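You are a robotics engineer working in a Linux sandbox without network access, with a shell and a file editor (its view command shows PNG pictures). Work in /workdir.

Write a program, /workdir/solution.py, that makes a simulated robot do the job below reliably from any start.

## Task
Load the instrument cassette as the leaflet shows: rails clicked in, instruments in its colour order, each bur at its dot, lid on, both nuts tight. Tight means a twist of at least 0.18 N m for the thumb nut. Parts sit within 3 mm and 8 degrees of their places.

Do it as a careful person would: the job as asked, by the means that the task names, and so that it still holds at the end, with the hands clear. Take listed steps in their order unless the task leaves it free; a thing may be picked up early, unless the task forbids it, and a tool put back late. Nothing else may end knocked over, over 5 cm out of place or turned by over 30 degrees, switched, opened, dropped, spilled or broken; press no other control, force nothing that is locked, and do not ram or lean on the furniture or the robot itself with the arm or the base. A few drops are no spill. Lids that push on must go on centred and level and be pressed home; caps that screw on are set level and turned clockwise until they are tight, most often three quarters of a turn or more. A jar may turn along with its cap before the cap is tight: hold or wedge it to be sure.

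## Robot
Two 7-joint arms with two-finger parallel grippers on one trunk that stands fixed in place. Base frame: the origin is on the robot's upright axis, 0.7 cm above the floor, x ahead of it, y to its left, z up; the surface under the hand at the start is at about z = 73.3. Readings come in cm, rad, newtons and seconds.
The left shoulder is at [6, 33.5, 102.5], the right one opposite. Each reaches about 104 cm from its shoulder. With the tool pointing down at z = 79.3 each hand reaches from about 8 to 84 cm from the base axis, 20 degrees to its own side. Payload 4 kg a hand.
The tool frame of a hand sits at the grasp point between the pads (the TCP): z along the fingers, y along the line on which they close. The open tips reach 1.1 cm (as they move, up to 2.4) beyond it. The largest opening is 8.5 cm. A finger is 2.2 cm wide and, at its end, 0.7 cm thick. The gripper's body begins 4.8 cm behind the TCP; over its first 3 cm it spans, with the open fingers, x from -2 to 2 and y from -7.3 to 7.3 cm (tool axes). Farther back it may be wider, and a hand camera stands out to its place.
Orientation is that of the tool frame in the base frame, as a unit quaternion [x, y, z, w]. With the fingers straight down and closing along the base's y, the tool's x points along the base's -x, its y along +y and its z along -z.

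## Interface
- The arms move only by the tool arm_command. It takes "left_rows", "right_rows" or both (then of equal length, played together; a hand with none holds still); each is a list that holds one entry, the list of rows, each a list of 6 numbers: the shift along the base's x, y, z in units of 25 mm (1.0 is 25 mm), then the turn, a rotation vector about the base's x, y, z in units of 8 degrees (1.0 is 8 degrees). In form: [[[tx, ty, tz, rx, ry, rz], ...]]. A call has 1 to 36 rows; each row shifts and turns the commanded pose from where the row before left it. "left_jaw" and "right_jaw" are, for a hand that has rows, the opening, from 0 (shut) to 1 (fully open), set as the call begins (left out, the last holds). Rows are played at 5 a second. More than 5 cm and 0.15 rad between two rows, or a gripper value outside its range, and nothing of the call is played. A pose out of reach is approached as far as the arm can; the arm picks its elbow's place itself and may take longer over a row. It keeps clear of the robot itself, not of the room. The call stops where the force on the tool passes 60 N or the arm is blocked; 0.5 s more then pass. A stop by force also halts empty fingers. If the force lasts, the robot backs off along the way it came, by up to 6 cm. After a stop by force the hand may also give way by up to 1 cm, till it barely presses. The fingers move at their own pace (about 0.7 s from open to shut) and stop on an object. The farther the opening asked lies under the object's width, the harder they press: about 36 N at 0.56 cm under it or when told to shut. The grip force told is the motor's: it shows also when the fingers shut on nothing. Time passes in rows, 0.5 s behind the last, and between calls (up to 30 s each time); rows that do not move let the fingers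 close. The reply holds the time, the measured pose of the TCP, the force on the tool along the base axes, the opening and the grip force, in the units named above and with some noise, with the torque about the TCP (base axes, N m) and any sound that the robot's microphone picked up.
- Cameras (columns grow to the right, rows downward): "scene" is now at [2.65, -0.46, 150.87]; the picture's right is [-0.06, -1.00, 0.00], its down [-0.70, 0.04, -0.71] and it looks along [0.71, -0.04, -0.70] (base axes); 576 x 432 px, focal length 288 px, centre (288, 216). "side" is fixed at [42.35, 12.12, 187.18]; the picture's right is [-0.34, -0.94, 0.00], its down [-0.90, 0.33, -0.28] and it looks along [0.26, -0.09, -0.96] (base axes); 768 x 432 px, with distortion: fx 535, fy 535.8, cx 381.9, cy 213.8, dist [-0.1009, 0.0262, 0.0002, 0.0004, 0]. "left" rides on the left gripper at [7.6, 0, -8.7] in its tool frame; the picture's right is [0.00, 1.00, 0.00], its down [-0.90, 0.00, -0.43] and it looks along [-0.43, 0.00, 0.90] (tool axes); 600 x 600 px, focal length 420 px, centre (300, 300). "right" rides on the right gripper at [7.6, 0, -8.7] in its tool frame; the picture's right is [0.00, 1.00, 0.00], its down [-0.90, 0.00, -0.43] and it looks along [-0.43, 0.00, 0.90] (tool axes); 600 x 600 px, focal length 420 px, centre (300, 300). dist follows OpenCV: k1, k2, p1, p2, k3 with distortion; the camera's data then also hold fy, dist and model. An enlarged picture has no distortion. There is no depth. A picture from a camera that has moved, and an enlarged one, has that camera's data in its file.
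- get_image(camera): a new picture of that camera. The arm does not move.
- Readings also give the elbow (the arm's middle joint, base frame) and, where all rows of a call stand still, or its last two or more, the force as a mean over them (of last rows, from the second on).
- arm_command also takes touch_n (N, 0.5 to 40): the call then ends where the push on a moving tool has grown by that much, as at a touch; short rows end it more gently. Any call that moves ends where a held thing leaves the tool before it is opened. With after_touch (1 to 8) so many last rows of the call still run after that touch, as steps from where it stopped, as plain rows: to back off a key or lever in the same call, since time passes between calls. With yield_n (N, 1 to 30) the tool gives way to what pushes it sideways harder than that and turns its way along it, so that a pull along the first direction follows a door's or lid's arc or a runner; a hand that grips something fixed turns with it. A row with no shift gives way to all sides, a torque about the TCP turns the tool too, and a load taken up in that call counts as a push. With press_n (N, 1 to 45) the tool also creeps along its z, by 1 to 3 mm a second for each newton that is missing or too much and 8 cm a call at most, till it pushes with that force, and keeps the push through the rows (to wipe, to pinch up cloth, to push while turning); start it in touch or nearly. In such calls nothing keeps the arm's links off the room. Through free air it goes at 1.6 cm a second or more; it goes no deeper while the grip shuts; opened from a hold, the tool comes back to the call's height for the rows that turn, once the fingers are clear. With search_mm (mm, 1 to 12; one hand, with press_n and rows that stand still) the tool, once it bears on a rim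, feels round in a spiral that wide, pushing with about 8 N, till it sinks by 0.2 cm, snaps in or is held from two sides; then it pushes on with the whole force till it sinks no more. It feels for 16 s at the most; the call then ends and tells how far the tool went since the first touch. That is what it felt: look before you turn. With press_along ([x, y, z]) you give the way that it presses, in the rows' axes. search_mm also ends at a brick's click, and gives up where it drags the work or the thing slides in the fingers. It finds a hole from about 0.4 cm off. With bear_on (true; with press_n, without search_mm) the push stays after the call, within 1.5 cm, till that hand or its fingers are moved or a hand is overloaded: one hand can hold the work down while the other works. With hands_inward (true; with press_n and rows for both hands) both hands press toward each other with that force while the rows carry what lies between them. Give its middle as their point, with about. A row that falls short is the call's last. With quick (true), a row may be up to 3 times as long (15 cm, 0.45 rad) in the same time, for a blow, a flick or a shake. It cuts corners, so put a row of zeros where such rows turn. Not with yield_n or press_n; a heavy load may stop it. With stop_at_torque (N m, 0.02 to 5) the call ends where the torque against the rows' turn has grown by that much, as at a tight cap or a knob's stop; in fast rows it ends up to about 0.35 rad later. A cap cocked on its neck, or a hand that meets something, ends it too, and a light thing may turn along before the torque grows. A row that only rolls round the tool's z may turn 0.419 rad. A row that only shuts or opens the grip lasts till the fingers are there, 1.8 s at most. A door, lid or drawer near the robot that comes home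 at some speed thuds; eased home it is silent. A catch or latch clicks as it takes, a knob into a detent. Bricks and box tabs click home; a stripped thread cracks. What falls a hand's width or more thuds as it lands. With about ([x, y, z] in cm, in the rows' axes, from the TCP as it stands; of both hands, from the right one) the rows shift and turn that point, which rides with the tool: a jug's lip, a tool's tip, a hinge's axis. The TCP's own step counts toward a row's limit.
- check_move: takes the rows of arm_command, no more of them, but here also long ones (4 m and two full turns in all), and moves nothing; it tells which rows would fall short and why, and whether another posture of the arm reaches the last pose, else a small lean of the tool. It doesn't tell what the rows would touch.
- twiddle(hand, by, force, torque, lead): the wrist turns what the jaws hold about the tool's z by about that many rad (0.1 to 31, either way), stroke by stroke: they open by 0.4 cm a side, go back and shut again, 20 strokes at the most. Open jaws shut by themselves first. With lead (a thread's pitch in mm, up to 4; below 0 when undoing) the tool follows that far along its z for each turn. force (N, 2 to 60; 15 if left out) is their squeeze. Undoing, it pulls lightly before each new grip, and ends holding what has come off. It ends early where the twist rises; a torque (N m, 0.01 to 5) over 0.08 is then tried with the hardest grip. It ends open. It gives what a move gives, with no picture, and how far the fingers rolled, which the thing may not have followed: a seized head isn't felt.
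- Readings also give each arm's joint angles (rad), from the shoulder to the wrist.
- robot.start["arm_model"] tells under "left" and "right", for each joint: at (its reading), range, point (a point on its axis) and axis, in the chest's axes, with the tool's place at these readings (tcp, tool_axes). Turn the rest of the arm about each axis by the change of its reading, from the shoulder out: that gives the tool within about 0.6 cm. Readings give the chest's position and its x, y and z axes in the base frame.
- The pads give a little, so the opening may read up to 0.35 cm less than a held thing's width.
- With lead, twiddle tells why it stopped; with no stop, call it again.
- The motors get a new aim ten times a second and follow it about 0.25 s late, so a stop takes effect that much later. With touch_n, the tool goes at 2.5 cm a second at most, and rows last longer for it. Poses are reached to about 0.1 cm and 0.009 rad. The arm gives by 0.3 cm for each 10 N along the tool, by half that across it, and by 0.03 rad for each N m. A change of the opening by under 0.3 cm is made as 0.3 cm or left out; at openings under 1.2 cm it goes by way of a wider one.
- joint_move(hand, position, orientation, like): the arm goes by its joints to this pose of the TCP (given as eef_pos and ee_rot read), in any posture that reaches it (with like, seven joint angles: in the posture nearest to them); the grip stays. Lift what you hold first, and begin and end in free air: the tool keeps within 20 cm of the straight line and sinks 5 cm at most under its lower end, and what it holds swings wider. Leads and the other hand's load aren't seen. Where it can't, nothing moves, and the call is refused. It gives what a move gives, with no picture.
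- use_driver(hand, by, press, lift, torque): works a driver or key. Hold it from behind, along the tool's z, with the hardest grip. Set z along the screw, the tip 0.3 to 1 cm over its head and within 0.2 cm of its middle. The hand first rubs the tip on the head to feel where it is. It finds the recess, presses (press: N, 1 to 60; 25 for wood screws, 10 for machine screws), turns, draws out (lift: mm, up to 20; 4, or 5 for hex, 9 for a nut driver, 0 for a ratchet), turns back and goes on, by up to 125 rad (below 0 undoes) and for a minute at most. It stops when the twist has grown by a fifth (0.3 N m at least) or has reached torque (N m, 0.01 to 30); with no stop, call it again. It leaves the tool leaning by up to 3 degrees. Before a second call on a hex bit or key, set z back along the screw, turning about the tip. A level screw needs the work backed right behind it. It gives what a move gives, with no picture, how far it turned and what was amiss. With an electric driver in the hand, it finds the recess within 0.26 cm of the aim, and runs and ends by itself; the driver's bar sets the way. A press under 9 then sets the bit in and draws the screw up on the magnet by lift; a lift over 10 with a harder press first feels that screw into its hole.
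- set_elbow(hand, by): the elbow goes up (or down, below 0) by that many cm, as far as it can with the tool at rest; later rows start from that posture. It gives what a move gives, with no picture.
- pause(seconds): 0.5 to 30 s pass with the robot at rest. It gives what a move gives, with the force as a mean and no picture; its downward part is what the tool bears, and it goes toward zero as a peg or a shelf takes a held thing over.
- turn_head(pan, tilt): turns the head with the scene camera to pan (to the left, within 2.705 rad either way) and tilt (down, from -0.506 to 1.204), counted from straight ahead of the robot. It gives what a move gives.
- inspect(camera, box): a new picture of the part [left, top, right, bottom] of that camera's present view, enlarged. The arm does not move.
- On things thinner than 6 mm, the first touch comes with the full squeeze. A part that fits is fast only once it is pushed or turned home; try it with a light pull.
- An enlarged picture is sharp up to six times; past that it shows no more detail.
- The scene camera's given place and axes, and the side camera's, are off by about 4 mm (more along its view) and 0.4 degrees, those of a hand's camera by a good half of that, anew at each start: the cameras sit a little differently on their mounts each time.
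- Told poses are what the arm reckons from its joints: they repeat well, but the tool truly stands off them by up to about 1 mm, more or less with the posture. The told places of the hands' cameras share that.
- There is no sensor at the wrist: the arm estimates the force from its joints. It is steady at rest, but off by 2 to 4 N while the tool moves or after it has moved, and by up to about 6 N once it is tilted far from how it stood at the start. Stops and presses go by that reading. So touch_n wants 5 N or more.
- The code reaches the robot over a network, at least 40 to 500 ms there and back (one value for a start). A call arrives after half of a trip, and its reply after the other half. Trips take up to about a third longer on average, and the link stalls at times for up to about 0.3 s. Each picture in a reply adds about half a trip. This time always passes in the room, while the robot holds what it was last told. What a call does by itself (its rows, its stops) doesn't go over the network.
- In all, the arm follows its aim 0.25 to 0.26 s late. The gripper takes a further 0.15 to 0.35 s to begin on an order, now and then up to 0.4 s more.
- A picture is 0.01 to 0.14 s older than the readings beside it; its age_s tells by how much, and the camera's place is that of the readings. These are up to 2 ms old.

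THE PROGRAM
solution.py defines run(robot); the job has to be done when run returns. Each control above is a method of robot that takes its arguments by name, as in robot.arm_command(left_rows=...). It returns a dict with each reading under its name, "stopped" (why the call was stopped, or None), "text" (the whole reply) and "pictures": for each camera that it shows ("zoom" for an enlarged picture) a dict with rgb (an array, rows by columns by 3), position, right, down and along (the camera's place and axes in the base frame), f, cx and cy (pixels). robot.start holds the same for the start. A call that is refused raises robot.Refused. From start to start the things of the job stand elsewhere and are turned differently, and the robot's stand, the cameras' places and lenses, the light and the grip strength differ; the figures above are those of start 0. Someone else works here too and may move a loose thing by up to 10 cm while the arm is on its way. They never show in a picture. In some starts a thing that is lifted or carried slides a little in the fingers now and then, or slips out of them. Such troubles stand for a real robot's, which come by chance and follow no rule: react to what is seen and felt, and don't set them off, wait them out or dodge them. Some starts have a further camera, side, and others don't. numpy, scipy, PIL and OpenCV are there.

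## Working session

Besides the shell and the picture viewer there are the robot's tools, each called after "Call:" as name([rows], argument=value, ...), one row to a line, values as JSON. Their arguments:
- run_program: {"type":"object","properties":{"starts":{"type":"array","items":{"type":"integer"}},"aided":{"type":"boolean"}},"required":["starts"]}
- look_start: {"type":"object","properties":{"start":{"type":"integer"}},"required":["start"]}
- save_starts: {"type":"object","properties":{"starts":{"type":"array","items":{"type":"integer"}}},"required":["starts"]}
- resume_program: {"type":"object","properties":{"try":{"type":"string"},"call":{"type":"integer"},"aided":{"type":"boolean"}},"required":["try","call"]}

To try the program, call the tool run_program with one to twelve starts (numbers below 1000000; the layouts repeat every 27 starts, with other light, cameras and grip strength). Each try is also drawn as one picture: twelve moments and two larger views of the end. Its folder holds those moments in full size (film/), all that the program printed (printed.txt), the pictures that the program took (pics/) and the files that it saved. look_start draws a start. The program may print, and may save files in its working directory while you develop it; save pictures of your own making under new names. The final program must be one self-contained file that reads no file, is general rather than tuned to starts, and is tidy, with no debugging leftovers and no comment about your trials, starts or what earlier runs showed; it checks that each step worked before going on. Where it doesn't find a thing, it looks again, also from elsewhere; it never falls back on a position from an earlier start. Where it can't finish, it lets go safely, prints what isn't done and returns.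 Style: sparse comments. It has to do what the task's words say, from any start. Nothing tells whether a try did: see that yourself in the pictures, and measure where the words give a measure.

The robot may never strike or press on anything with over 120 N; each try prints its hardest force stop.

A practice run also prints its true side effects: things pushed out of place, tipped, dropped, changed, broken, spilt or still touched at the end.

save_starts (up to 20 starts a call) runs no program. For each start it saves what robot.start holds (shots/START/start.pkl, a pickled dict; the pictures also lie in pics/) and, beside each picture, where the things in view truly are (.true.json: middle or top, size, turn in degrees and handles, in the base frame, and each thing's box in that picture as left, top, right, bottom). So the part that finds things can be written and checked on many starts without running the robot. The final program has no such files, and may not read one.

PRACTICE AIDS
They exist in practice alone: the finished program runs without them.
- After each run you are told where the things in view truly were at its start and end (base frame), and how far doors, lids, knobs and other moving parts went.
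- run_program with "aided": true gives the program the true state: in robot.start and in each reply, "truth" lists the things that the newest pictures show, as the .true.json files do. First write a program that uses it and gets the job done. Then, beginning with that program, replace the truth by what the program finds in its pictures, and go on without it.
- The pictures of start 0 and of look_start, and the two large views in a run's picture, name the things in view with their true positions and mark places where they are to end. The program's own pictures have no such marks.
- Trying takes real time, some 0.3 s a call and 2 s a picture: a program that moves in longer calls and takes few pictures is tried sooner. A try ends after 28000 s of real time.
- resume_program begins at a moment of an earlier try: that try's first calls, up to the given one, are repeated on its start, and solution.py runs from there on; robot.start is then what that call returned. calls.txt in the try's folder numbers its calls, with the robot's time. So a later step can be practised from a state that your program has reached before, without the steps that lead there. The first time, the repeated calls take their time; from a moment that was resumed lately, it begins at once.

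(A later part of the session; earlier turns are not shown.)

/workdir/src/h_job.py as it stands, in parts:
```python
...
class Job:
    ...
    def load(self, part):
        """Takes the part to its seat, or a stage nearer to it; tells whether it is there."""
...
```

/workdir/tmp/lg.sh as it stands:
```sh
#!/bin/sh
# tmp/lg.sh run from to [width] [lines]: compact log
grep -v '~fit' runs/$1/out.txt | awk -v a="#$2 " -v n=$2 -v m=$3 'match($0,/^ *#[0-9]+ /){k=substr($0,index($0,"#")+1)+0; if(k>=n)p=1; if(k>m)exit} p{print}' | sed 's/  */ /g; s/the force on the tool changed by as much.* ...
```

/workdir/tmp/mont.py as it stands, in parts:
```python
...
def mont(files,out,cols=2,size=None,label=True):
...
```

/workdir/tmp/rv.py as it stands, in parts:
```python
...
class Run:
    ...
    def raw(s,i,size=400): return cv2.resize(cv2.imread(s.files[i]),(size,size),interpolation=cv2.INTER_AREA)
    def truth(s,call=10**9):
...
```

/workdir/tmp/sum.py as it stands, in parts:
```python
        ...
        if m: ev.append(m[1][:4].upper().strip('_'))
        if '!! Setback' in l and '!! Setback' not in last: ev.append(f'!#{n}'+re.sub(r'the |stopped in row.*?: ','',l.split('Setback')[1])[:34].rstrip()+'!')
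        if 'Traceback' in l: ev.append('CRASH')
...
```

View /workdir/tmp/o.png

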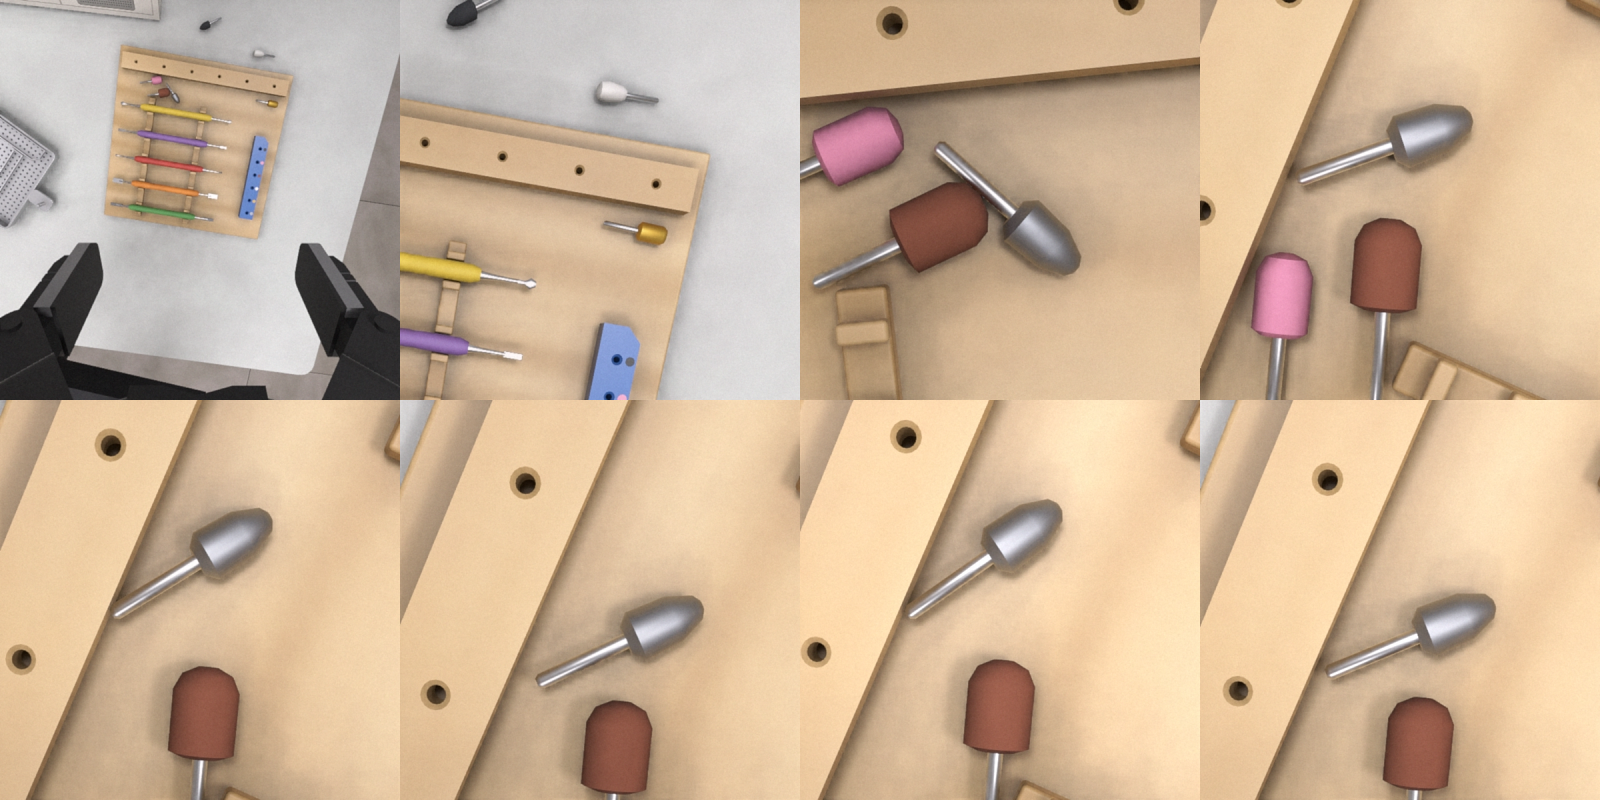

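```bash
cd /workdir && tmp/lg.sh 015_start17 270 312 190 64; grep -n 'fit.*brown' runs/015_start17/out.txt | awk '{print $4}' | uniq | tr '\n' ' '; grep -n 'fit.*grey' runs/015_start17/out.txt | awk '{print $4}' | uniq | head -20| tr '\n' ' '
```

```text
 #271 402s r rows=5 jaw=1.00 [ 72.14 -24.08 86.94] F [-1.1 -1.3 0. ] w 8.51 0.0
 > offset grey bur
 < offset [38.04,0.67,90.87] 0.0s
 #273 404s r rows=6 [ 83.13 -23.46 86.9 ] F [-0.3 -0.7 -0.3] w 8.51 0.1
 > offset grey bur
 < offset [38.11,0.31,85.73] 0.0s
 < examine True 8.3s
 > offset grey bur
 < offset [38.11,0.63,92.61] 0.0s
 > best
 < best Plan(right c7.5 w3.5 g<-1.88 -0.50 1.77 |90.0 0.0 90.0> t<76.94 -22.93 76.92 |-177.4 0.0 4.0> to<43.98 -3.74 76.24 |180.0 0.0 90.0>) 1.4s
 > take grey bur
 #275 409s r rows=7 jaw=0.51 [ 76.95 -22.92 79.39] F [ 0.4 1.4 -0.2] w 4.31 0.1
 #277 411s r rows=5 jaw=0.51 [ 77.21 -22.93 78.48] F [-0.9 0.2 0.4] w 4.31 0.1
 #278 413s r rows=7 touch_n=8 [ 77.12 -22.97 78.06] F [ 0.2 -0.1 0.6] w 4.31 0.1 STOP 6 (right hand): TOUCH
 !! Setback the fingers met something on the way to the grey bur
 #279 414s r rows=3 jaw=0.55 [ 77.13 -22.98 78.08] F [ 1.3 0.2 -0.1] w 4.73 0.1
 #280 416s r rows=6 [ 77.13 -22.92 84.08] F [1. 0.9 0.1] w 4.73 0.0
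 #281 420s l rows=21 jaw=1.00 [52.78 6.8 93.57] F [-0.8 1.7 0. ] w 8.51 0.1
 grid417 V118 <58.19 6.68 73.84 |0.0 0.0 6.0> d<0.03 -0.08 0.07 |0.0 0.0 -0.2>
 > load grey bur
 > examine grey bur
 #283 423s r rows=9 jaw=1.00 [ 73.83 -26.56 86.84] F [ 1. 0.2 -0.8] w 8.51 0.2
 > offset grey bur
 < offset [38.05,0.58,92.61] 0.0s
 #285 426s r rows=6 [ 63.04 -24.42 86.8 ] F [ 0.9 0. -0.1] w 8.51 0.0
 > offset grey bur
 < offset [37.99,0.42,90.28] 0.0s
 < examine True 8.0s
 > offset grey bur
 < offset [37.94,0.62,93.57] 0.0s
 > best
 < best Plan(right c9.1 w3.5 g<-1.95 -0.50 1.77 |-90.0 0.0 -90.0> t<76.99 -22.89 77.02 |176.4 0.0 -176.1> to<43.98 -3.82 76.32 |180.0 0.0 -90.0>) 1.3s
 > take grey bur
 #287 436s r rows=30 jaw=0.51 [ 77.03 -22.86 79.49] F [-0.5 0.6 0. ] w 4.31 0.0
 #289 437s r rows=5 jaw=0.51 [ 76.9 -23.08 78.51] F [0.7 0.6 1.3] w 4.31 0.0
 #290 439s r rows=7 touch_n=8 [ 76.94 -22.98 76.96] F [ 0.5 -0.5 1.6] w 4.31 0.0
 #291 441s r rows=4 jaw=0.00 [ 76.96 -22.97 77.03] F [ 0.9 -1.2 2.5] w 3.48 28.7
 #292 443s r rows=6 [ 76.92 -22.94 78.57] F [ 0.5 0.1 -1.6] w 3.48 29.1
 > put_down right
 #293 447s l rows=14 [ 37.98 47.92 100.4 ] F [ 0.1 2. -1. ] w 8.51 0.1
 #294 454s r rows=36 [46.24 -1.23 84.22] F [ 1. 1.7 -0.3] w 0.0 22.9 STOP 32 (right hand): the held thing left the tool
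 !! Setback STOP 32 (right hand): the held thing left the tool
 #295 457s r rows=15 [ 38.04 -47.97 100.47] F [ 0.2 0.3 -0.6] w 0.0 23.6
 #296 461s l rows=14 jaw=1.00 [52.85 6.65 93.58] F [-1.9 1.2 1.1] w 8.51 0.0
 grid455 V122 <58.18 6.66 73.84 |0.0 0.1 6.0> d<-0.02 -0.02 -0.00 |0.0 0.1 0.0>
 > load grey bur
 > examine grey bur
 #298 464s l rows=14 [ 38.02 47.99 100.47] F [ 0.9 1. -2.6] w 8.51 0.1
 #299 468s r rows=16 jaw=1.00 [44.55 -6.08 86.6 ] F [-0.4 -0.1 -0.4] w 8.51 0.1
 > offset grey bur
 < offset [21.98,0.29,90.93] 0.0s
 > offset grey bur
 < offset [21.98,0.29,90.93] 0.0s
 < examine False 9.3s
 > examine grey bur
 #302 473s l rows=13 jaw=1.00 [46.11 9.62 86.72] F [0.4 1.6 0.8] w 8.51 0.0
 > offset grey bur
 < offset [15.07,0.89,103.32] 0.0s
 > offset grey bur
 < offset [15.07,0.89,103.32] 0.0s
 < examine False 8.5s
 > examine grey bur
 #305 476s l rows=4 jaw=1.00 [45.67 8.83 87.38] F [-2.7 0.6 -0.2] w 8.51 0.0
[V10] [V11] [V254] [V254,V255] [V257] [V257,V258] [V260] [V260,V261] [V263] [V263,V264] [V266] [V266,V267] [V269] [V269,V270] [V272] [V272,V273] [V10] [V11] [V113] [V114] [V115] [V115,V116] [V117] [V119] [V119,V120] [V121] [V123] [V124] [V125] [V126] [V127] [V127,V128] [V129] [V130] [V130,V131] [V132] 
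```

```bash
cd /workdir && cat > tmp/a1.py <<'E'
exec(open('tmp/rv.py').read())
R=Run('015_start17')
ims=[R.raw(i,320) for i in (9,115,117,121,123,124,125,126,127,128,129,130,254,255,257)]
mont(ims,'tmp/o.png',5)
E
python3 tmp/a1.py; grep -n 'fit.*grey.*\[V\(117\|121\|123\|124\|125\|126\|127\|129\|130\)' runs/015_start17/out.txt | cut -d~ -f2 | cut -c1-100
```

```text
fit416 grey [V117] [<77.48 -21.04 75.15 |-180.0 87.4 94.7>,0.74]
fit454 grey [V121] [<77.26 -21.10 75.19 |-180.0 86.4 94.3>,0.96]
fit456 grey [V123] [<46.15 -4.85 74.62 |-0.1 82.3 151.9>,0.16]
fit457 grey [V123] [<46.17 -4.85 74.98 |-179.8 88.3 -28.1>,0.15]
fit458 grey [V123] [<46.09 -4.90 75.49 |-180.0 78.4 -29.7>,0.20]
fit459 grey [V123] [<49.50 -1.60 74.81 |0.2 82.1 86.6>,0.17]
fit460 grey [V123] [<49.60 -1.49 75.26 |180.0 87.8 -89.5>,0.24]
fit461 grey [V123] [<49.56 -1.42 75.72 |180.0 78.7 -90.5>,0.23]
fit462 grey [V123] [<44.91 -4.55 74.86 |0.0 83.3 150.7>,0.17]
fit463 grey [V123] [<44.93 -4.52 75.02 |180.0 87.9 -28.0>,0.15]
fit464 grey [V123] [<44.77 -4.54 75.67 |180.0 76.9 -28.8>,0.15]
fit465 grey [V123] [<40.65 -3.57 74.76 |-0.0 82.7 1.2>,0.10]
fit466 grey [V123] [<40.74 -3.43 74.84 |178.9 89.0 176.8>,0.14]
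fit467 grey [V123] [<40.72 -3.45 75.21 |-180.0 75.7 179.5>,0.14]
fit468 grey [V124] [<49.71 7.53 74.93 |0.0 83.1 -87.1>,0.77]
fit469 grey [V124] [<49.66 7.54 75.22 |179.2 87.1 94.4>,0.74]
fit470 grey [V124] [<49.86 7.51 75.45 |180.0 76.7 91.2>,0.80]
fit471 grey [V124] [<49.30 2.30 75.12 |0.3 81.6 79.2>,0.78]
fit472 grey [V124] [<49.14 2.30 74.29 |178.9 89.1 -100.4>,0.75]
fit473 grey [V124] [<49.08 2.54 74.93 |-179.7 74.9 -101.2>,0.77]
fit474 grey [V124] [<50.16 0.54 75.25 |0.2 82.4 94.0>,0.71]
fit475 grey [V124] [<50.46 0.58 76.35 |179.8 86.9 -81.8>,0.78]
fit476 grey [V124] [<50.36 0.60 76.79 |180.0 77.5 -83.3>,0.75]
fit477 grey [V124] [<50.78 -2.21 76.15 |0.1 83.8 99.4>,0.77]
fit478 grey [V124] [<50.71 -2.17 76.48 |-180.0 88.0 -82.0>,0.77]
fit479 grey [V124] [<50.64 -2.11 76.73 |180.0 77.3 -84.0>,0.78]
fit480 grey [V125] [<50.81 2.17 74.29 |-0.0 83.3 96.7>,0.65]
fit481 grey [V125] [<50.80 2.22 74.82 |180.0 88.0 -83.1>,0.65]
fit482 grey [V125] [<50.79 2.26 74.91 |180.0 78.2 -83.2>,0.64]
fit483 grey [V125] [<50.41 6.93 74.71 |0.1 82.4 -100.9>,0.55]
fit484 grey [V125] [<50.34 7.08 74.36 |180.0 87.3 82.6>,0.59]
fit485 grey [V125] [<50.33 7.04 75.20 |-180.0 77.1 83.1>,0.57]
fit486 grey [V125] [<50.15 11.15 74.62 |-0.0 83.3 -83.3>,0.58]
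fit487 grey [V125] [<50.13 11.02 75.24 |180.0 88.7 97.4>,0.66]
fit488 grey [V125] [<50.12 11.00 75.59 |-180.0 78.6 97.8>,0.66]
fit489 grey [V125] [<50.32 6.71 73.68 |0.1 82.2 96.1>,0.63]
fit490 grey [V125] [<50.34 6.61 73.80 |-179.9 87.7 -83.8>,0.66]
fit491 grey [V125] [<50.35 6.69 74.59 |180.0 76.2 -81.5>,0.71]
fit492 grey [V126] [<48.99 3.38 75.37 |0.4 82.3 74.3>,0.82]
fit493 grey [V126] [<49.03 3.34 75.39 |-178.4 86.7 -104.1>,0.81]
fit494 grey [V126] [<49.00 3.36 75.36 |179.7 77.9 -106.9>,0.75]
fit495 grey [V126] [<49.89 7.80 74.89 |-0.2 82.4 -85.1>,0.72]
fit496 grey [V126] [<49.92 7.93 75.15 |-179.1 88.6 94.6>,0.68]
fit497 grey [V126] [<49.90 8.01 75.36 |179.9 76.3 94.5>,0.63]
fit498 grey [V126] [<50.52 5.75 75.00 |0.0 83.2 -95.6>,0.72]
fit499 grey [V126] [<50.52 5.76 75.50 |-180.0 88.1 83.5>,0.75]
fit500 grey [V126] [<50.52 5.77 75.17 |180.0 76.6 84.4>,0.74]
fit501 grey [V126] [<50.64 0.54 75.69 |-0.6 81.9 97.7>,0.74]
fit502 grey [V126] [<50.67 0.60 75.46 |177.4 83.8 -84.8>,0.70]
fit503 grey [V126] [<50.63 0.53 75.59 |-179.8 77.6 -83.0>,0.73]
fit504 grey [V127] [<50.32 7.04 74.71 |-0.2 84.4 -99.6>,0.61]
fit505 grey [V127] [<50.34 7.16 74.64 |-179.7 87.2 81.0>,0.60]
fit506 grey [V127] [<50.34 7.04 74.94 |-180.0 76.5 80.2>,0.62]
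fit507 grey [V127] [<50.47 1.64 75.08 |0.0 82.8 95.9>,0.69]
fit508 grey [V127] [<50.46 1.61 75.73 |-179.6 86.6 -83.9>,0.70]
fit509 grey [V127] [<50.44 1.68 75.98 |180.0 77.2 -84.6>,0.73]
fit510 grey [V127] [<49.96 10.93 74.98 |-0.1 83.5 -78.8>,0.61]
fit511 grey [V127] [<50.14 10.92 74.65 |-179.2 87.5 97.3>,0.65]
fit512 grey [V127] [<50.13 10.84 75.03 |-179.8 76.4 96.7>,0.67]
fit513 grey [V127] [<49.45 2.41 74.73 |-0.1 83.4 80.5>,0.79]
fit514 grey [V127] [<49.44 2.40 74.79 |-179.8 87.5 -99.2>,0.79]
fit515 grey [V127] [<49.45 2.47 75.33 |179.9 77.9 -99.6>,0.78]
fit516 grey [V127,V128] [<50.35 7.07 73.79 |-0.0 84.2 -97.9>,0.64]
fit517 grey [V127,V128] [<50.38 7.21 74.46 |-179.4 86.6 80.4>,0.59]
fit518 grey [V127,V128] [<50.32 7.11 74.91 |180.0 76.0 82.9>,0.55]
fit519 grey [V127,V128] [<50.58 1.61 74.79 |0.1 85.8 97.8>,0.52]
fit520 grey [V127,V128] [<50.46 1.69 75.06 |-179.9 87.9 -84.4>,0.56]
fit521 grey [V127,V128] [<50.48 1.78 74.61 |179.9 77.8 -84.4>,0.54]
fit522 grey [V127,V128] [<49.94 10.84 75.57 |-0.7 85.0 -79.2>,0.60]
fit523 grey [V127,V128] [<50.15 10.96 74.37 |-177.6 85.6 98.5>,0.58]
fit524 grey [V127,V128] [<50.11 11.09 75.00 |-179.9 76.8 96.9>,0.62]
fit525 grey [V127,V128] [<49.47 2.45 73.75 |-0.0 83.2 80.8>,0.71]
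fit526 grey [V127,V128] [<49.48 2.54 73.83 |0.8 85.0 82.2>,0.68]
fit527 grey [V127,V128] [<49.46 2.47 75.47 |179.9 78.6 -99.4>,0.64]
fit528 grey [V127,V128] [<50.33 7.17 73.88 |0.1 82.0 -99.2>,0.63]
fit529 grey [V127,V128] [<50.34 7.23 74.37 |-179.6 85.7 81.3>,0.60]
fit530 grey [V127,V128] [<50.32 7.12 74.92 |180.0 76.2 82.7>,0.55]
fit531 grey [V127,V128] [<50.50 1.65 74.25 |-0.6 86.2 95.5>,0.57]
fit532 grey [V127,V128] [<50.49 1.58 75.00 |178.7 89.2 -85.4>,0.55]
fit533 grey [V127,V128] [<50.46 1.64 75.85 |179.5 81.5 -85.1>,0.60]
fit534 grey [V127,V128] [<49.95 10.85 75.60 |-0.8 84.9 -80.0>,0.61]
fit535 grey [V127,V128] [<50.16 10.83 74.41 |-177.3 84.9 98.8>,0.59]
fit536 grey [V127,V128] [<50.14 10.93 74.54 |178.6 80.3 95.4>,0.57]
fit537 grey [V127,V128] [<49.50 2.51 73.77 |-0.0 83.2 81.8>,0.69]
fit538 grey [V127,V128] [<49.48 2.49 73.82 |1.0 85.1 82.1>,0.71]
fit539 grey [V127,V128] [<49.45 2.46 75.47 |179.9 78.1 -99.5>,0.64]
fit540 grey [V129] [<49.10 2.24 74.59 |-0.1 83.8 81.4>,0.78]
fit541 grey [V129] [<49.34 2.39 75.24 |178.1 88.9 -103.5>,0.79]
fit542 grey [V129] [<49.05 2.36 75.31 |179.9 77.9 -99.7>,0.80]
fit543 grey [V129] [<50.28 7.31 75.52 |0.0 82.8 -99.8>,0.80]
fit544 grey [V129] [<50.36 7.13 75.20 |-179.5 86.8 80.3>,0.78]
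fit545 grey [V129] [<50.30 7.13 75.37 |179.9 78.5 81.4>,0.77]
fit546 grey [V129] [<54.13 -15.85 74.65 |-0.0 82.9 8.4>,0.59]
fit547 grey [V129] [<53.89 -15.93 74.61 |-179.4 86.1 -174.4>,0.59]
fit548 grey [V129] [<54.14 -15.63 75.12 |177.7 82.6 179.2>,0.54]
fit549 grey [V129] [<50.34 0.42 75.08 |0.1 82.3 96.4>,0.68]
fit550 grey [V129] [<50.30 0.44 75.30 |-179.9 87.9 -84.8>,0.69]
fit551 grey [V129] [<50.22 0.47 76.09 |179.5 79.6 -87.0>,0.73]
fit552 grey [V130] [<50.27 7.60 74.98 |0.1 83.3 -94.6>,0.61]
fit553 grey [V130] [<50.27 7.66 74.98 |-32.2 89.9 -126.7>,0.60]
fit554 grey [V130] [<50.25 7.57 75.72 |-179.9 77.5 85.9>,0.59]
fit555 grey [V130] [<50.42 6.56 74.56 |-0.2 83.9 -100.7>,0.58]
fit556 grey [V130] [<50.40 6.58 74.94 |179.7 88.4 79.6>,0.60]
fit557 grey [V130] [<50.39 6.50 75.45 |179.8 78.5 79.8>,0.59]
fit558 grey [V130] [<50.42 2.09 75.46 |0.1 82.3 96.3>,0.67]
fit559 grey [V130] [<50.41 1.96 76.24 |179.2 89.1 -84.6>,0.74]
fit560 grey [V130] [<50.38 2.11 76.20 |179.7 79.7 -84.7>,0.68]
fit561 grey [V130] [<51.15 -0.59 74.51 |0.7 81.0 99.5>,0.71]
fit562 grey [V130] [<51.13 -0.57 75.29 |10.1 89.2 109.3>,0.71]
fit563 grey [V130] [<51.15 -0.58 75.28 |-179.8 76.1 -80.2>,0.72]
fit564 grey [V130,V131] [<50.30 7.70 74.25 |-0.1 82.0 -95.6>,0.48]
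fit565 grey [V130,V131] [<50.22 7.78 75.06 |-170.8 89.2 104.6>,0.57]
fit566 grey [V130,V131] [<50.26 7.75 75.14 |179.7 75.5 88.1>,0.53]
fit567 grey [V130,V131] [<50.37 6.60 75.36 |-0.3 84.6 -99.6>,0.51]
fit568 grey [V130,V131] [<50.35 6.57 75.48 |-179.4 84.7 81.3>,0.55]
fit569 grey [V130,V131] [<50.35 6.56 75.52 |180.0 73.6 82.7>,0.53]
fit570 grey [V130,V131] [<50.45 1.87 74.89 |-1.3 86.8 94.0>,0.65]
fit571 grey [V130,V131] [<50.45 1.90 74.95 |3.2 89.0 98.6>,0.64]
fit572 grey [V130,V131] [<50.57 2.02 75.23 |-179.4 82.0 -79.8>,0.61]
fit573 grey [V130,V131] [<51.13 -0.53 75.57 |-1.7 86.2 99.4>,0.59]
fit574 grey [V130,V131] [<51.13 -0.55 75.64 |-179.9 87.9 -79.2>,0.62]
fit575 grey [V130,V131] [<51.09 -0.45 76.38 |-179.9 76.5 -79.7>,0.64]
fit576 grey [V130,V131] [<50.32 7.63 74.29 |-0.1 82.5 -95.7>,0.48]
fit577 grey [V130,V131] [<50.22 7.77 75.07 |-175.6 88.8 99.8>,0.56]
fit578 grey [V130,V131] [<50.26 7.74 75.16 |179.4 74.1 88.1>,0.54]
fit579 grey [V130,V131] [<50.36 6.66 75.32 |-0.1 84.1 -99.2>,0.52]
fit580 grey [V130,V131] [<50.35 6.60 75.44 |-179.6 85.9 81.5>,0.56]
fit581 grey [V130,V131] [<50.35 6.53 75.54 |-179.7 69.9 81.3>,0.55]
fit582 grey [V130,V131] [<50.45 1.87 74.92 |-1.5 86.9 93.8>,0.65]
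fit583 grey [V130,V131] [<50.57 1.86 75.18 |-180.0 87.7 -82.6>,0.59]
fit584 grey [V130,V131] [<50.56 2.00 75.19 |-179.1 83.3 -79.7>,0.61]
fit585 grey [V130,V131] [<51.11 -0.52 75.55 |-0.7 84.4 99.0>,0.60]
fit586 grey [V130,V131] [<51.06 -0.49 76.30 |-177.5 80.1 -78.8>,0.64]
fit587 grey [V130,V131] [<51.09 -0.46 76.40 |-179.8 76.0 -79.4>,0.62]
```

View /workdir/tmp/o.png

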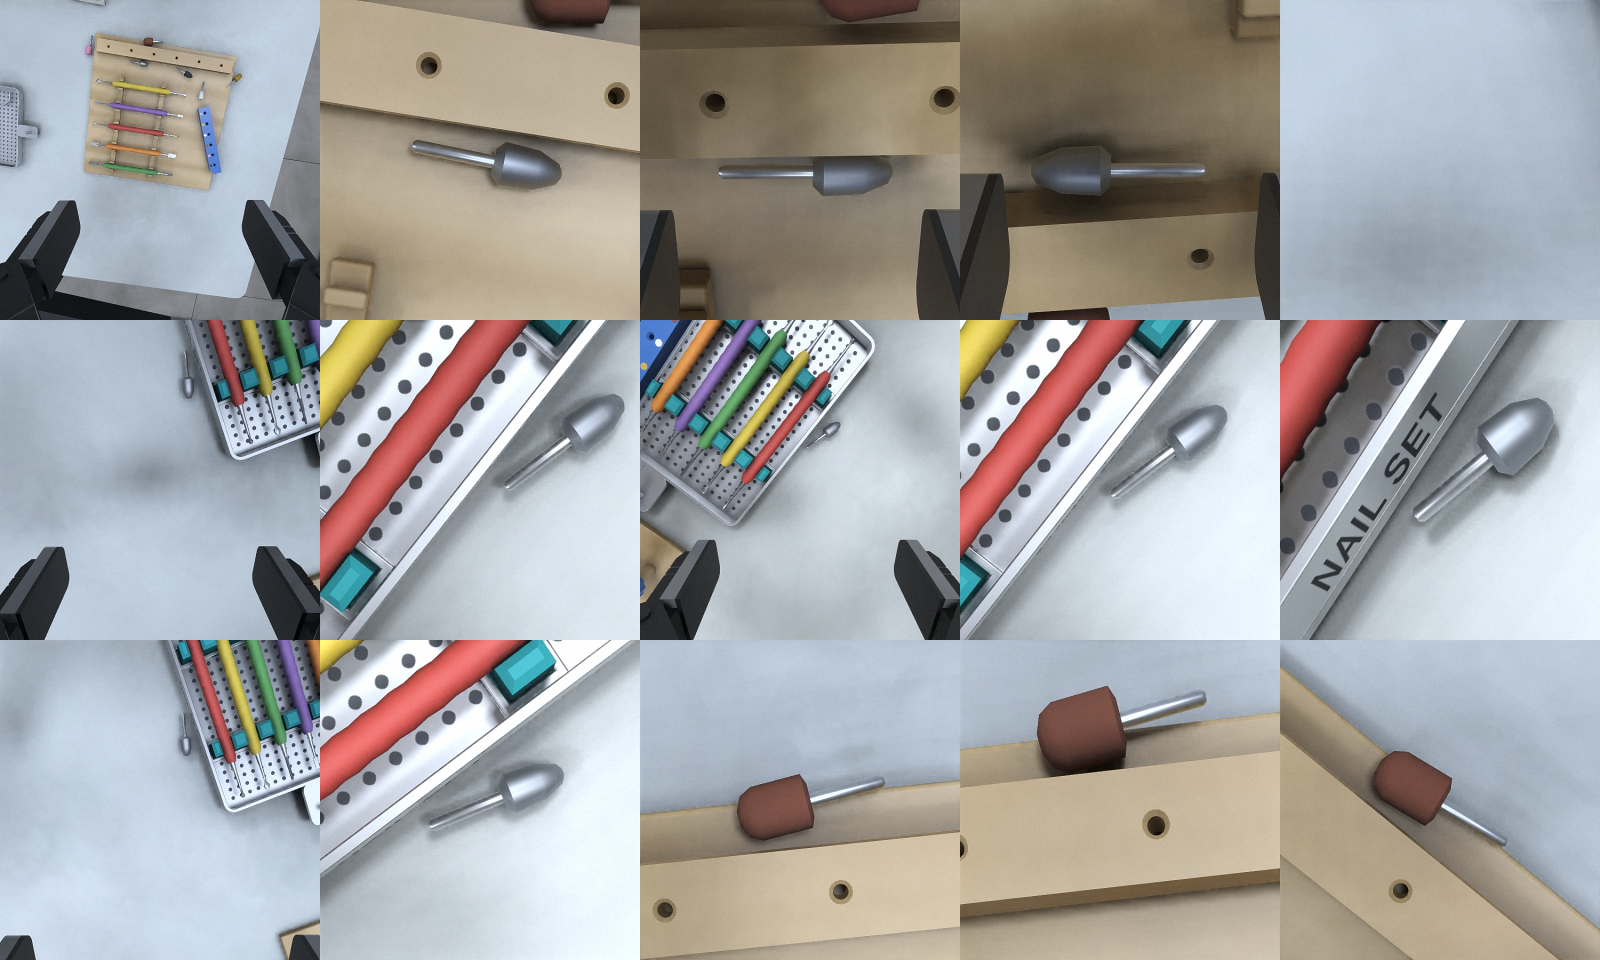

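```bash
cd /workdir && grep -n 'touch_n=40' runs/015_start13/out.txt | sed 's/  */ /g; s/stopped in row/STOP/; s/(.*hand): the force.*asked[^ ]*//' | cut -c1-170 | head -22; for s in 1 3 6 9 16 17 19 20; do grep 'snap' runs/015_start$s/out.txt | sed 's/  */ /g; s/stopped in row/STOP/; s/(.*hand): the force.*asked[^ ]*//' | cut -c1-150; done; python3 - <<'E'
import json,glob
def T(s):
    d={}
    for f in glob.glob(f'/workdir/shots/{s}/pics/*.true.json')+glob.glob(f'/workdir/shots/{s}/*.true.json'):
        j=json.load(open(f)); j=j if isinstance(j,list) else j.get('things',j)
        for x in j:
            if x['name'].endswith(' bur'): d[x['name'][:4]]=[v for k,v in x.items() if k.startswith(('middle','top'))][0]
    return d
for a,b in((0,27),(19,100)):
    print(sorted(T(a).items())); print(sorted(T(b).items()))
E
```

```text
243: #41 88s l rows=19 touch_n=40 [55.7 0.11 78.19] F [1.2 0.6 5.6] w 1.2 33.8 rel 0.17 0.00 -0.30 |-0.0 0.2 -180.0 STOP 14  the commanded pose now lies on the row's line
260: #51 103s l rows=19 touch_n=40 [58.72 -1.16 79.53] F [-1.4 1.2 4.1] w 0.0 25.4 STOP 12  the commanded pose now lies on the row's line, as far along as the tool got
264: #55 112s l rows=19 touch_n=40 [52.43 1.5 79.51] F [-0.2 0.6 5. ] w 0.0 25.6 STOP 11  the commanded pose now lies on the row's line, as far along as the tool got
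278: #63 123s l rows=19 touch_n=40 [58.77 -1.14 79.53] F [0.2 0.6 3.9] w 0.0 25.0 STOP 12  the commanded pose now lies on the row's line, as far along as the tool got
282: #67 132s l rows=19 touch_n=40 [52.53 1.52 79.54] F [2.2 0.1 3. ] w 0.0 25.1 STOP 11  the commanded pose now lies on the row's line, as far along as the tool got
296: #75 142s l rows=19 touch_n=40 [58.75 -1.08 79.51] F [0.8 0.6 3.8] w 0.0 25.2 STOP 12  the commanded pose now lies on the row's line, as far along as the tool got
300: #79 151s l rows=19 touch_n=40 [52.52 1.49 79.51] F [ 3. -0.6 1.6] w 0.0 24.9 STOP 11  the commanded pose now lies on the row's line, as far along as the tool got
314: #87 162s l rows=19 touch_n=40 [58.79 -1.1 79.52] F [1.5 0.2 2. ] w 0.0 25.1 STOP 12  the commanded pose now lies on the row's line, as far along as the tool got
318: #91 170s l rows=19 touch_n=40 [52.61 1.54 79.5 ] F [2.2 0.8 3.3] w 0.0 25.3 STOP 11  the commanded pose now lies on the row's line, as far along as the tool got
373: #103 188s l rows=19 touch_n=40 [52.62 1.64 79.51] F [ 1.3 -0.2 2.2] w 0.0 26.9 STOP 11  the commanded pose now lies on the row's line, as far along as the tool got
377: #107 197s l rows=19 touch_n=40 [58.91 -0.95 79.51] F [1. 0.3 2.3] w 0.0 27.7 STOP 12  the commanded pose now lies on the row's line, as far along as the tool got
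391: #115 208s l rows=19 touch_n=40 [52.5 1.51 79.52] F [1.8 0.5 2.8] w 0.0 27.3 STOP 11  the commanded pose now lies on the row's line, as far along as the tool got
395: #119 216s l rows=19 touch_n=40 [58.7 -1.1 79.52] F [0.4 2. 4.8] w 0.0 27.0 STOP 12  the commanded pose now lies on the row's line, as far along as the tool got
409: #127 227s l rows=19 touch_n=40 [52.49 1.29 79.53] F [ 1.8 -0.4 4.3] w 0.0 27.4 STOP 11  the commanded pose now lies on the row's line, as far along as the tool got
413: #131 236s l rows=19 touch_n=40 [58.63 -1.22 79.52] F [0.4 1.1 3.2] w 0.0 23.5 STOP 12  the commanded pose now lies on the row's line, as far along as the tool got
427: #139 247s l rows=19 touch_n=40 [52.51 1.38 79.52] F [1.7 0.8 3.2] w 0.0 23.7 STOP 11  the commanded pose now lies on the row's line, as far along as the tool got
431: #143 256s l rows=19 touch_n=40 [58.75 -1.17 79.5 ] F [-0.8 0.7 3.3] w 0.0 25.8 STOP 12  the commanded pose now lies on the row's line, as far along as the tool got
457: #161 282s l rows=19 touch_n=40 [55.62 0.21 78.22] F [-1.7 2.5 3.3] w 1.2 33.6 rel -0.03 0.04 -0.03 |-0.1 -0.3 -0.2 heard: snap STOP 12  the commanded pose now lies o
583: #205 363s l rows=19 touch_n=40 [58.55 7.63 78.29] F [-0.6 2.1 2.9] w 1.2 33.6 rel 0.01 0.01 -0.04 |0.2 -0.3 -0.0 heard: snap STOP 11  the commanded pose now lies on 
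658: #234 413s r rows=19 touch_n=40 [63.71 0.58 78.32] F [-3.3 -1.4 4.6] w 2.2 33.8 rel -0.03 0.02 0.02 |-0.9 -0.0 -0.2 STOP 12  the commanded pose now lies on the row's 
 #42 86s l rows=19 touch_n=40 [60.21 6. 76.71] F [-3.4 0.7 5.7] w 1.2 37.9 rel -0.01 0.05 -0.03 |0.1 0.0 179.9 heard: snap STOP 12  the commanded pose
 #71 138s l rows=19 touch_n=40 [58.64 13.89 76.56] F [-1. -1.5 3.9] w 1.2 37.7 rel -0.04 0.02 -0.09 |-0.1 0.1 0.2 heard: snap STOP 11  the commanded p
 #72 162s r rows=19 touch_n=40 [54.45 -6.39 78.08] F [-3.4 1.3 1.5] w 1.19 35.3 rel -0.08 -0.04 -0.04 |0.0 -0.0 179.9 heard: snap STOP 11  the command
 #115 240s l rows=19 touch_n=40 [56.2 1.41 78.29] F [-4.8 2.3 4. ] w 1.19 36.7 rel 0.04 0.01 -0.02 |-0.1 -0.3 0.0 heard: snap STOP 11  the commanded p
 #41 86s l rows=19 touch_n=40 [57.09 12.13 76.38] F [-3.1 0.8 3.4] w 1.21 43.8 rel -0.06 0.02 -0.12 |-0.0 0.2 0.2 heard: snap STOP 11  the commanded p
 #85 160s l rows=19 touch_n=40 [53.44 19.28 76.52] F [-2.5 0.5 5.2] w 1.21 43.3 rel 0.02 0.04 0.01 |0.0 0.1 0.0 heard: snap STOP 10  the commanded pos
 #41 81s l rows=19 touch_n=40 [51.75 -8.53 77.16] F [-1.6 0.6 1.3] w 1.21 29.0 rel -0.06 0.02 -0.04 |-0.2 0.1 -0.0 heard: snap STOP 11  the commanded 
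 #85 158s l rows=19 touch_n=40 [52.13 -0.56 77.17] F [-0.6 -0.5 2.2] w 1.21 28.5 rel 0.00 0.02 -0.01 |0.0 -0.3 -0.1 heard: snap STOP 11  the commanded
 #56 107s l rows=19 touch_n=40 [55.48 3.23 78.38] F [-2.1 1.2 4.6] w 1.19 39.0 rel -0.02 0.02 0.03 |-0.0 -0.0 -0.0 heard: snap STOP 11  the commanded 
 #100 181s l rows=19 touch_n=40 [55.72 11.2 78.3 ] F [-1.1 1.4 5.3] w 1.19 39.3 rel -0.00 -0.00 0.07 |0.2 -0.0 -0.1 heard: snap STOP 11  the commanded
 #41 76s l rows=19 touch_n=40 [56.93 2.56 77.31] F [-2.2 3.2 1.1] w 1.21 28.9 rel -0.01 0.02 -0.02 |0.1 -0.0 -0.2 heard: snap STOP 11  the commanded p
 #87 161s l rows=19 touch_n=40 [56.08 10.5 77.32] F [-4.4 3.5 3.4] w 1.21 28.6 rel 0.01 0.01 -0.07 |-0.1 -0.1 0.3 heard: snap STOP 11  the commanded p
 #41 80s l rows=19 touch_n=40 [ 61.43 -11.27 77.11] F [0.1 3.4 3.8] w 1.2 29.7 rel -0.03 0.03 -0.06 |0.3 0.4 -0.2 heard: snap STOP 13  the commanded p
 #85 156s l rows=19 touch_n=40 [61.9 -3.27 76.96] F [0.1 1.7 3.5] w 1.2 29.8 rel -0.00 0.01 -0.06 |-0.1 0.0 0.0 heard: snap STOP 12  the commanded pos
 #88 197s l rows=19 touch_n=40 [55.36 2.26 77.71] F [-3.3 -1.8 3.5] w 1.21 40.1 rel 0.01 0.00 -0.02 |-0.2 -0.1 -0.2 heard: snap STOP 11  the commanded
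 #132 282s l rows=19 touch_n=40 [55.37 10.35 77.87] F [-1. -2.5 3.7] w 1.21 40.1 rel -0.05 0.05 -0.05 |-0.1 -0.4 0.1 heard: snap STOP 11  the commandeTraceback (most recent call last):
  File "<stdin>", line 10, in <module>
  File "<stdin>", line 7, in T
IndexError: list index out of range
```

```bash
cd /workdir && tmp/lg.sh 015_start13 34 48 190 24; tmp/lg.sh 015_start13 144 162 170 30; python3 - <<'E'
exec(open('tmp/rv.py').read())
R=Run('015_start13')
for c in (36,48,100,148,166):
    T=R.truth(c); print(c,[(k,[{a:b for a,b in x.items() if a not in('name','box','size')} for x in v]) for k,v in T.items() if 'rail' in k or k=='instrument cassette' or k=='cassette'])
E
```

```text
 #37 80s l rows=2 [55.54 0.15 79.47] F [1.7 0.2 0. ] w 1.2 34.1 rel 0.00 -0.02 0.98 |-0.1 0.0 179.9
 #38 81s l rows=3 [55.55 0.2 79.11] F [ 1.4 -0.1 0.5] w 1.2 33.8 rel -0.01 0.03 0.62 |-0.1 -0.1 179.9
 #39 84s l rows=8 [55.57 0.16 78.6 ] F [1.7 0. 3.6] w 1.2 33.8 rel 0.03 0.00 0.11 |-0.1 0.0 179.9
 #40 85s l rows=2 [55.58 0.15 78.6 ] F [1. 0.5 4.8] w 1.2 33.8 rel 0.04 0.00 0.11 |-0.3 -0.0 179.9
 #41 88s l rows=19 touch_n=40 [55.7 0.11 78.19] F [1.2 0.6 5.6] w 1.2 33.8 rel 0.17 0.00 -0.30 |-0.0 0.2 -180.0 STOP 14 (left hand): TOUCH
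 #42 90s l rows=3 jaw=0.19 [55.7 0.12 78.19] F [1.4 0. 0.4] w 1.64 0.0
 #43 92s l rows=6 [55.53 0.27 80.02] F [ 0.4 -0.8 0.4] w 1.64 0.1
 #44 94s l rows=6 [55.55 0.21 85.15] F [ 1.4 -1. 0.1] w 1.64 0.1
 > secure right rail left
 > check right rail left
 grid201 V21 <58.64 3.19 74.71 |0.0 0.1 -22.7> d<0.02 -0.03 -0.01 |0.0 0.1 -0.0>
 grid202 V23 <58.73 3.09 74.82 |-0.0 -0.0 -23.0> d<0.12 -0.06 0.12 |-0.0 -0.0 -0.3>
 > offset right rail
 < offset [0.02,0.18,0.60] 0.0s
 < check 0.18 4.2s
 > push_home right rail left
 #144 258s l rows=6 [58.66 -1.16 85.09] F [1.2 0.6 0.5] w 0.0 27.6
 < secure False 114.6s
 > best
 < best Plan(left c0.0 w1.2 g<0.00 0.00 3.10 |180.0 0.0 0.0> t<55.57 0.16 78.51 |179.9 -0.0 -22.7> to<55.55 0.18 78.34 |180.0 0.0 -22.7>) 0.1s
 > post_watcher left right rail
 > take right rail
 #145 260s l rows=5 jaw=0.41 [55.55 0.2 80.98] F [1.6 0.6 1.6] w 3.48 0.1
 #147 262s l rows=5 jaw=0.26 [55.54 0.13 80.04] F [2. 0.9 0.4] w 2.2 0.0
 #148 264s l rows=7 touch_n=8 [55.63 0.15 78.39] F [ 1. -0.1 1.4] w 2.2 0.0
 #149 266s l rows=3 jaw=0.00 [55.64 0.15 78.4 ] F [1.1 0.2 1.1] w 1.2 33.5
 #150 268s l rows=6 [55.69 0.13 79.98] F [ 0.1 0.7 -0.1] w 1.2 33.8 rel 0.13 -0.00 1.76 |-0.1 -0.0 0.2
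 > insert right rail
 grid253 V56 <58.74 3.08 74.83 |-0.0 -0.0 -23.0> d<0.12 -0.09 0.09 |-0.0 -0.0 -0.3>
 #152 271s l rows=8 [55.57 0.21 79.65] F [ 1.6 1.3 -0.2] w 1.2 33.6 rel -0.02 0.02 1.43 |-0.1 -0.0 0.2
 > measure_grip left
 grid254 V57 <58.66 3.20 74.73 |0.1 0.0 -22.7> d<0.01 -0.01 -0.01 |0.1 0.0 0.0>
 grid255 V59 <58.74 3.08 74.82 |-0.0 -0.0 -23.0> d<0.11 -0.08 0.09 |-0.0 -0.0 -0.3>
 #157 274s l rows=3 [55.61 0.1 79.17] F [ 1.3 0.4 -0.7] w 1.2 34.3 rel -0.01 -0.05 0.92 |0.2 -0.0 -0.1
 #158 276s l rows=3 [55.62 0.2 78.94] F [1. 0.3 0.2] w 1.2 34.1 rel -0.05 0.05 0.69 |0.3 0.1 -0.1
 #159 278s l rows=8 [55.68 0.14 78.38] F [-0.3 0.9 3.6] w 1.2 34.1 rel 0.05 -0.00 0.13 |-0.1 -0.2 -0.1
 #160 279s l rows=2 [55.68 0.14 78.37] F [-1.1 1.4 5.4] w 1.2 33.8 rel 0.05 -0.00 0.12 |-0.1 -0.2 -0.1
 #161 282s l rows=19 touch_n=40 [55.62 0.21 78.22] F [-1.7 2.5 3.3] w 1.2 33.6 rel -0.03 0.04 -0.03 |-0.1 -0.3 -0.2 heard: snap STOP 12 (left hand): TOUCH
 #162 284s l rows=3 jaw=0.19 [55.61 0.18 78.2 ] F [ 1.1 0.3 -1.2] w 1.6 0.1
36 [('instrument cassette', [{'centre': [58.6, 3.2, 76.6], 'yaw': -113.0, 'tilt': 0, 'foot_top_z': [74.8, 78.4]}]), ('silicone rail', [{'centre': [46.2, 36.9, 76.0], 'yaw': -179.0, 'tilt': 89, 'foot_top_z': [74.8, 77.3]}, {'centre': [55.6, 0.2, 77.5], 'yaw': -113.0, 'tilt': 0, 'foot_top_z': [76.5, 78.4]}])]
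48 [('instrument cassette', [{'centre': [58.6, 3.2, 76.6], 'yaw': -113.0, 'tilt': 0, 'foot_top_z': [74.8, 78.4]}]), ('silicone rail', [{'centre': [46.2, 36.9, 76.0], 'yaw': -179.0, 'tilt': 89, 'foot_top_z': [74.8, 77.3]}, {'centre': [55.5, 0.1, 76.3], 'yaw': -113.0, 'tilt': 0, 'foot_top_z': [75.4, 77.2]}])]
100 [('instrument cassette', [{'centre': [58.6, 3.2, 76.6], 'yaw': -113.0, 'tilt': 0, 'foot_top_z': [74.8, 78.4]}]), ('silicone rail', [{'centre': [46.2, 36.9, 76.0], 'yaw': -179.0, 'tilt': 89, 'foot_top_z': [74.8, 77.3]}, {'centre': [55.5, 0.1, 76.3], 'yaw': -113.0, 'tilt': 0, 'foot_top_z': [75.4, 77.2]}])]
148 [('instrument cassette', [{'centre': [58.7, 3.2, 76.6], 'yaw': -113.0, 'tilt': 0, 'foot_top_z': [74.8, 78.4]}]), ('silicone rail', [{'centre': [46.2, 36.9, 76.0], 'yaw': -179.0, 'tilt': 89, 'foot_top_z': [74.8, 77.3]}, {'centre': [55.5, 0.1, 76.3], 'yaw': -113.0, 'tilt': 0, 'foot_top_z': [75.4, 77.2]}])]
166 [('instrument cassette', [{'centre': [58.6, 3.2, 76.6], 'yaw': -113.0, 'tilt': 0, 'foot_top_z': [74.8, 78.4]}]), ('silicone rail', [{'centre': [46.2, 36.9, 76.0], 'yaw': -179.0, 'tilt': 89, 'foot_top_z': [74.8, 77.3]}, {'centre': [55.5, 0.2, 76.2], 'yaw': -113.0, 'tilt': 0, 'foot_top_z': [75.3, 77.1]}])]
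```

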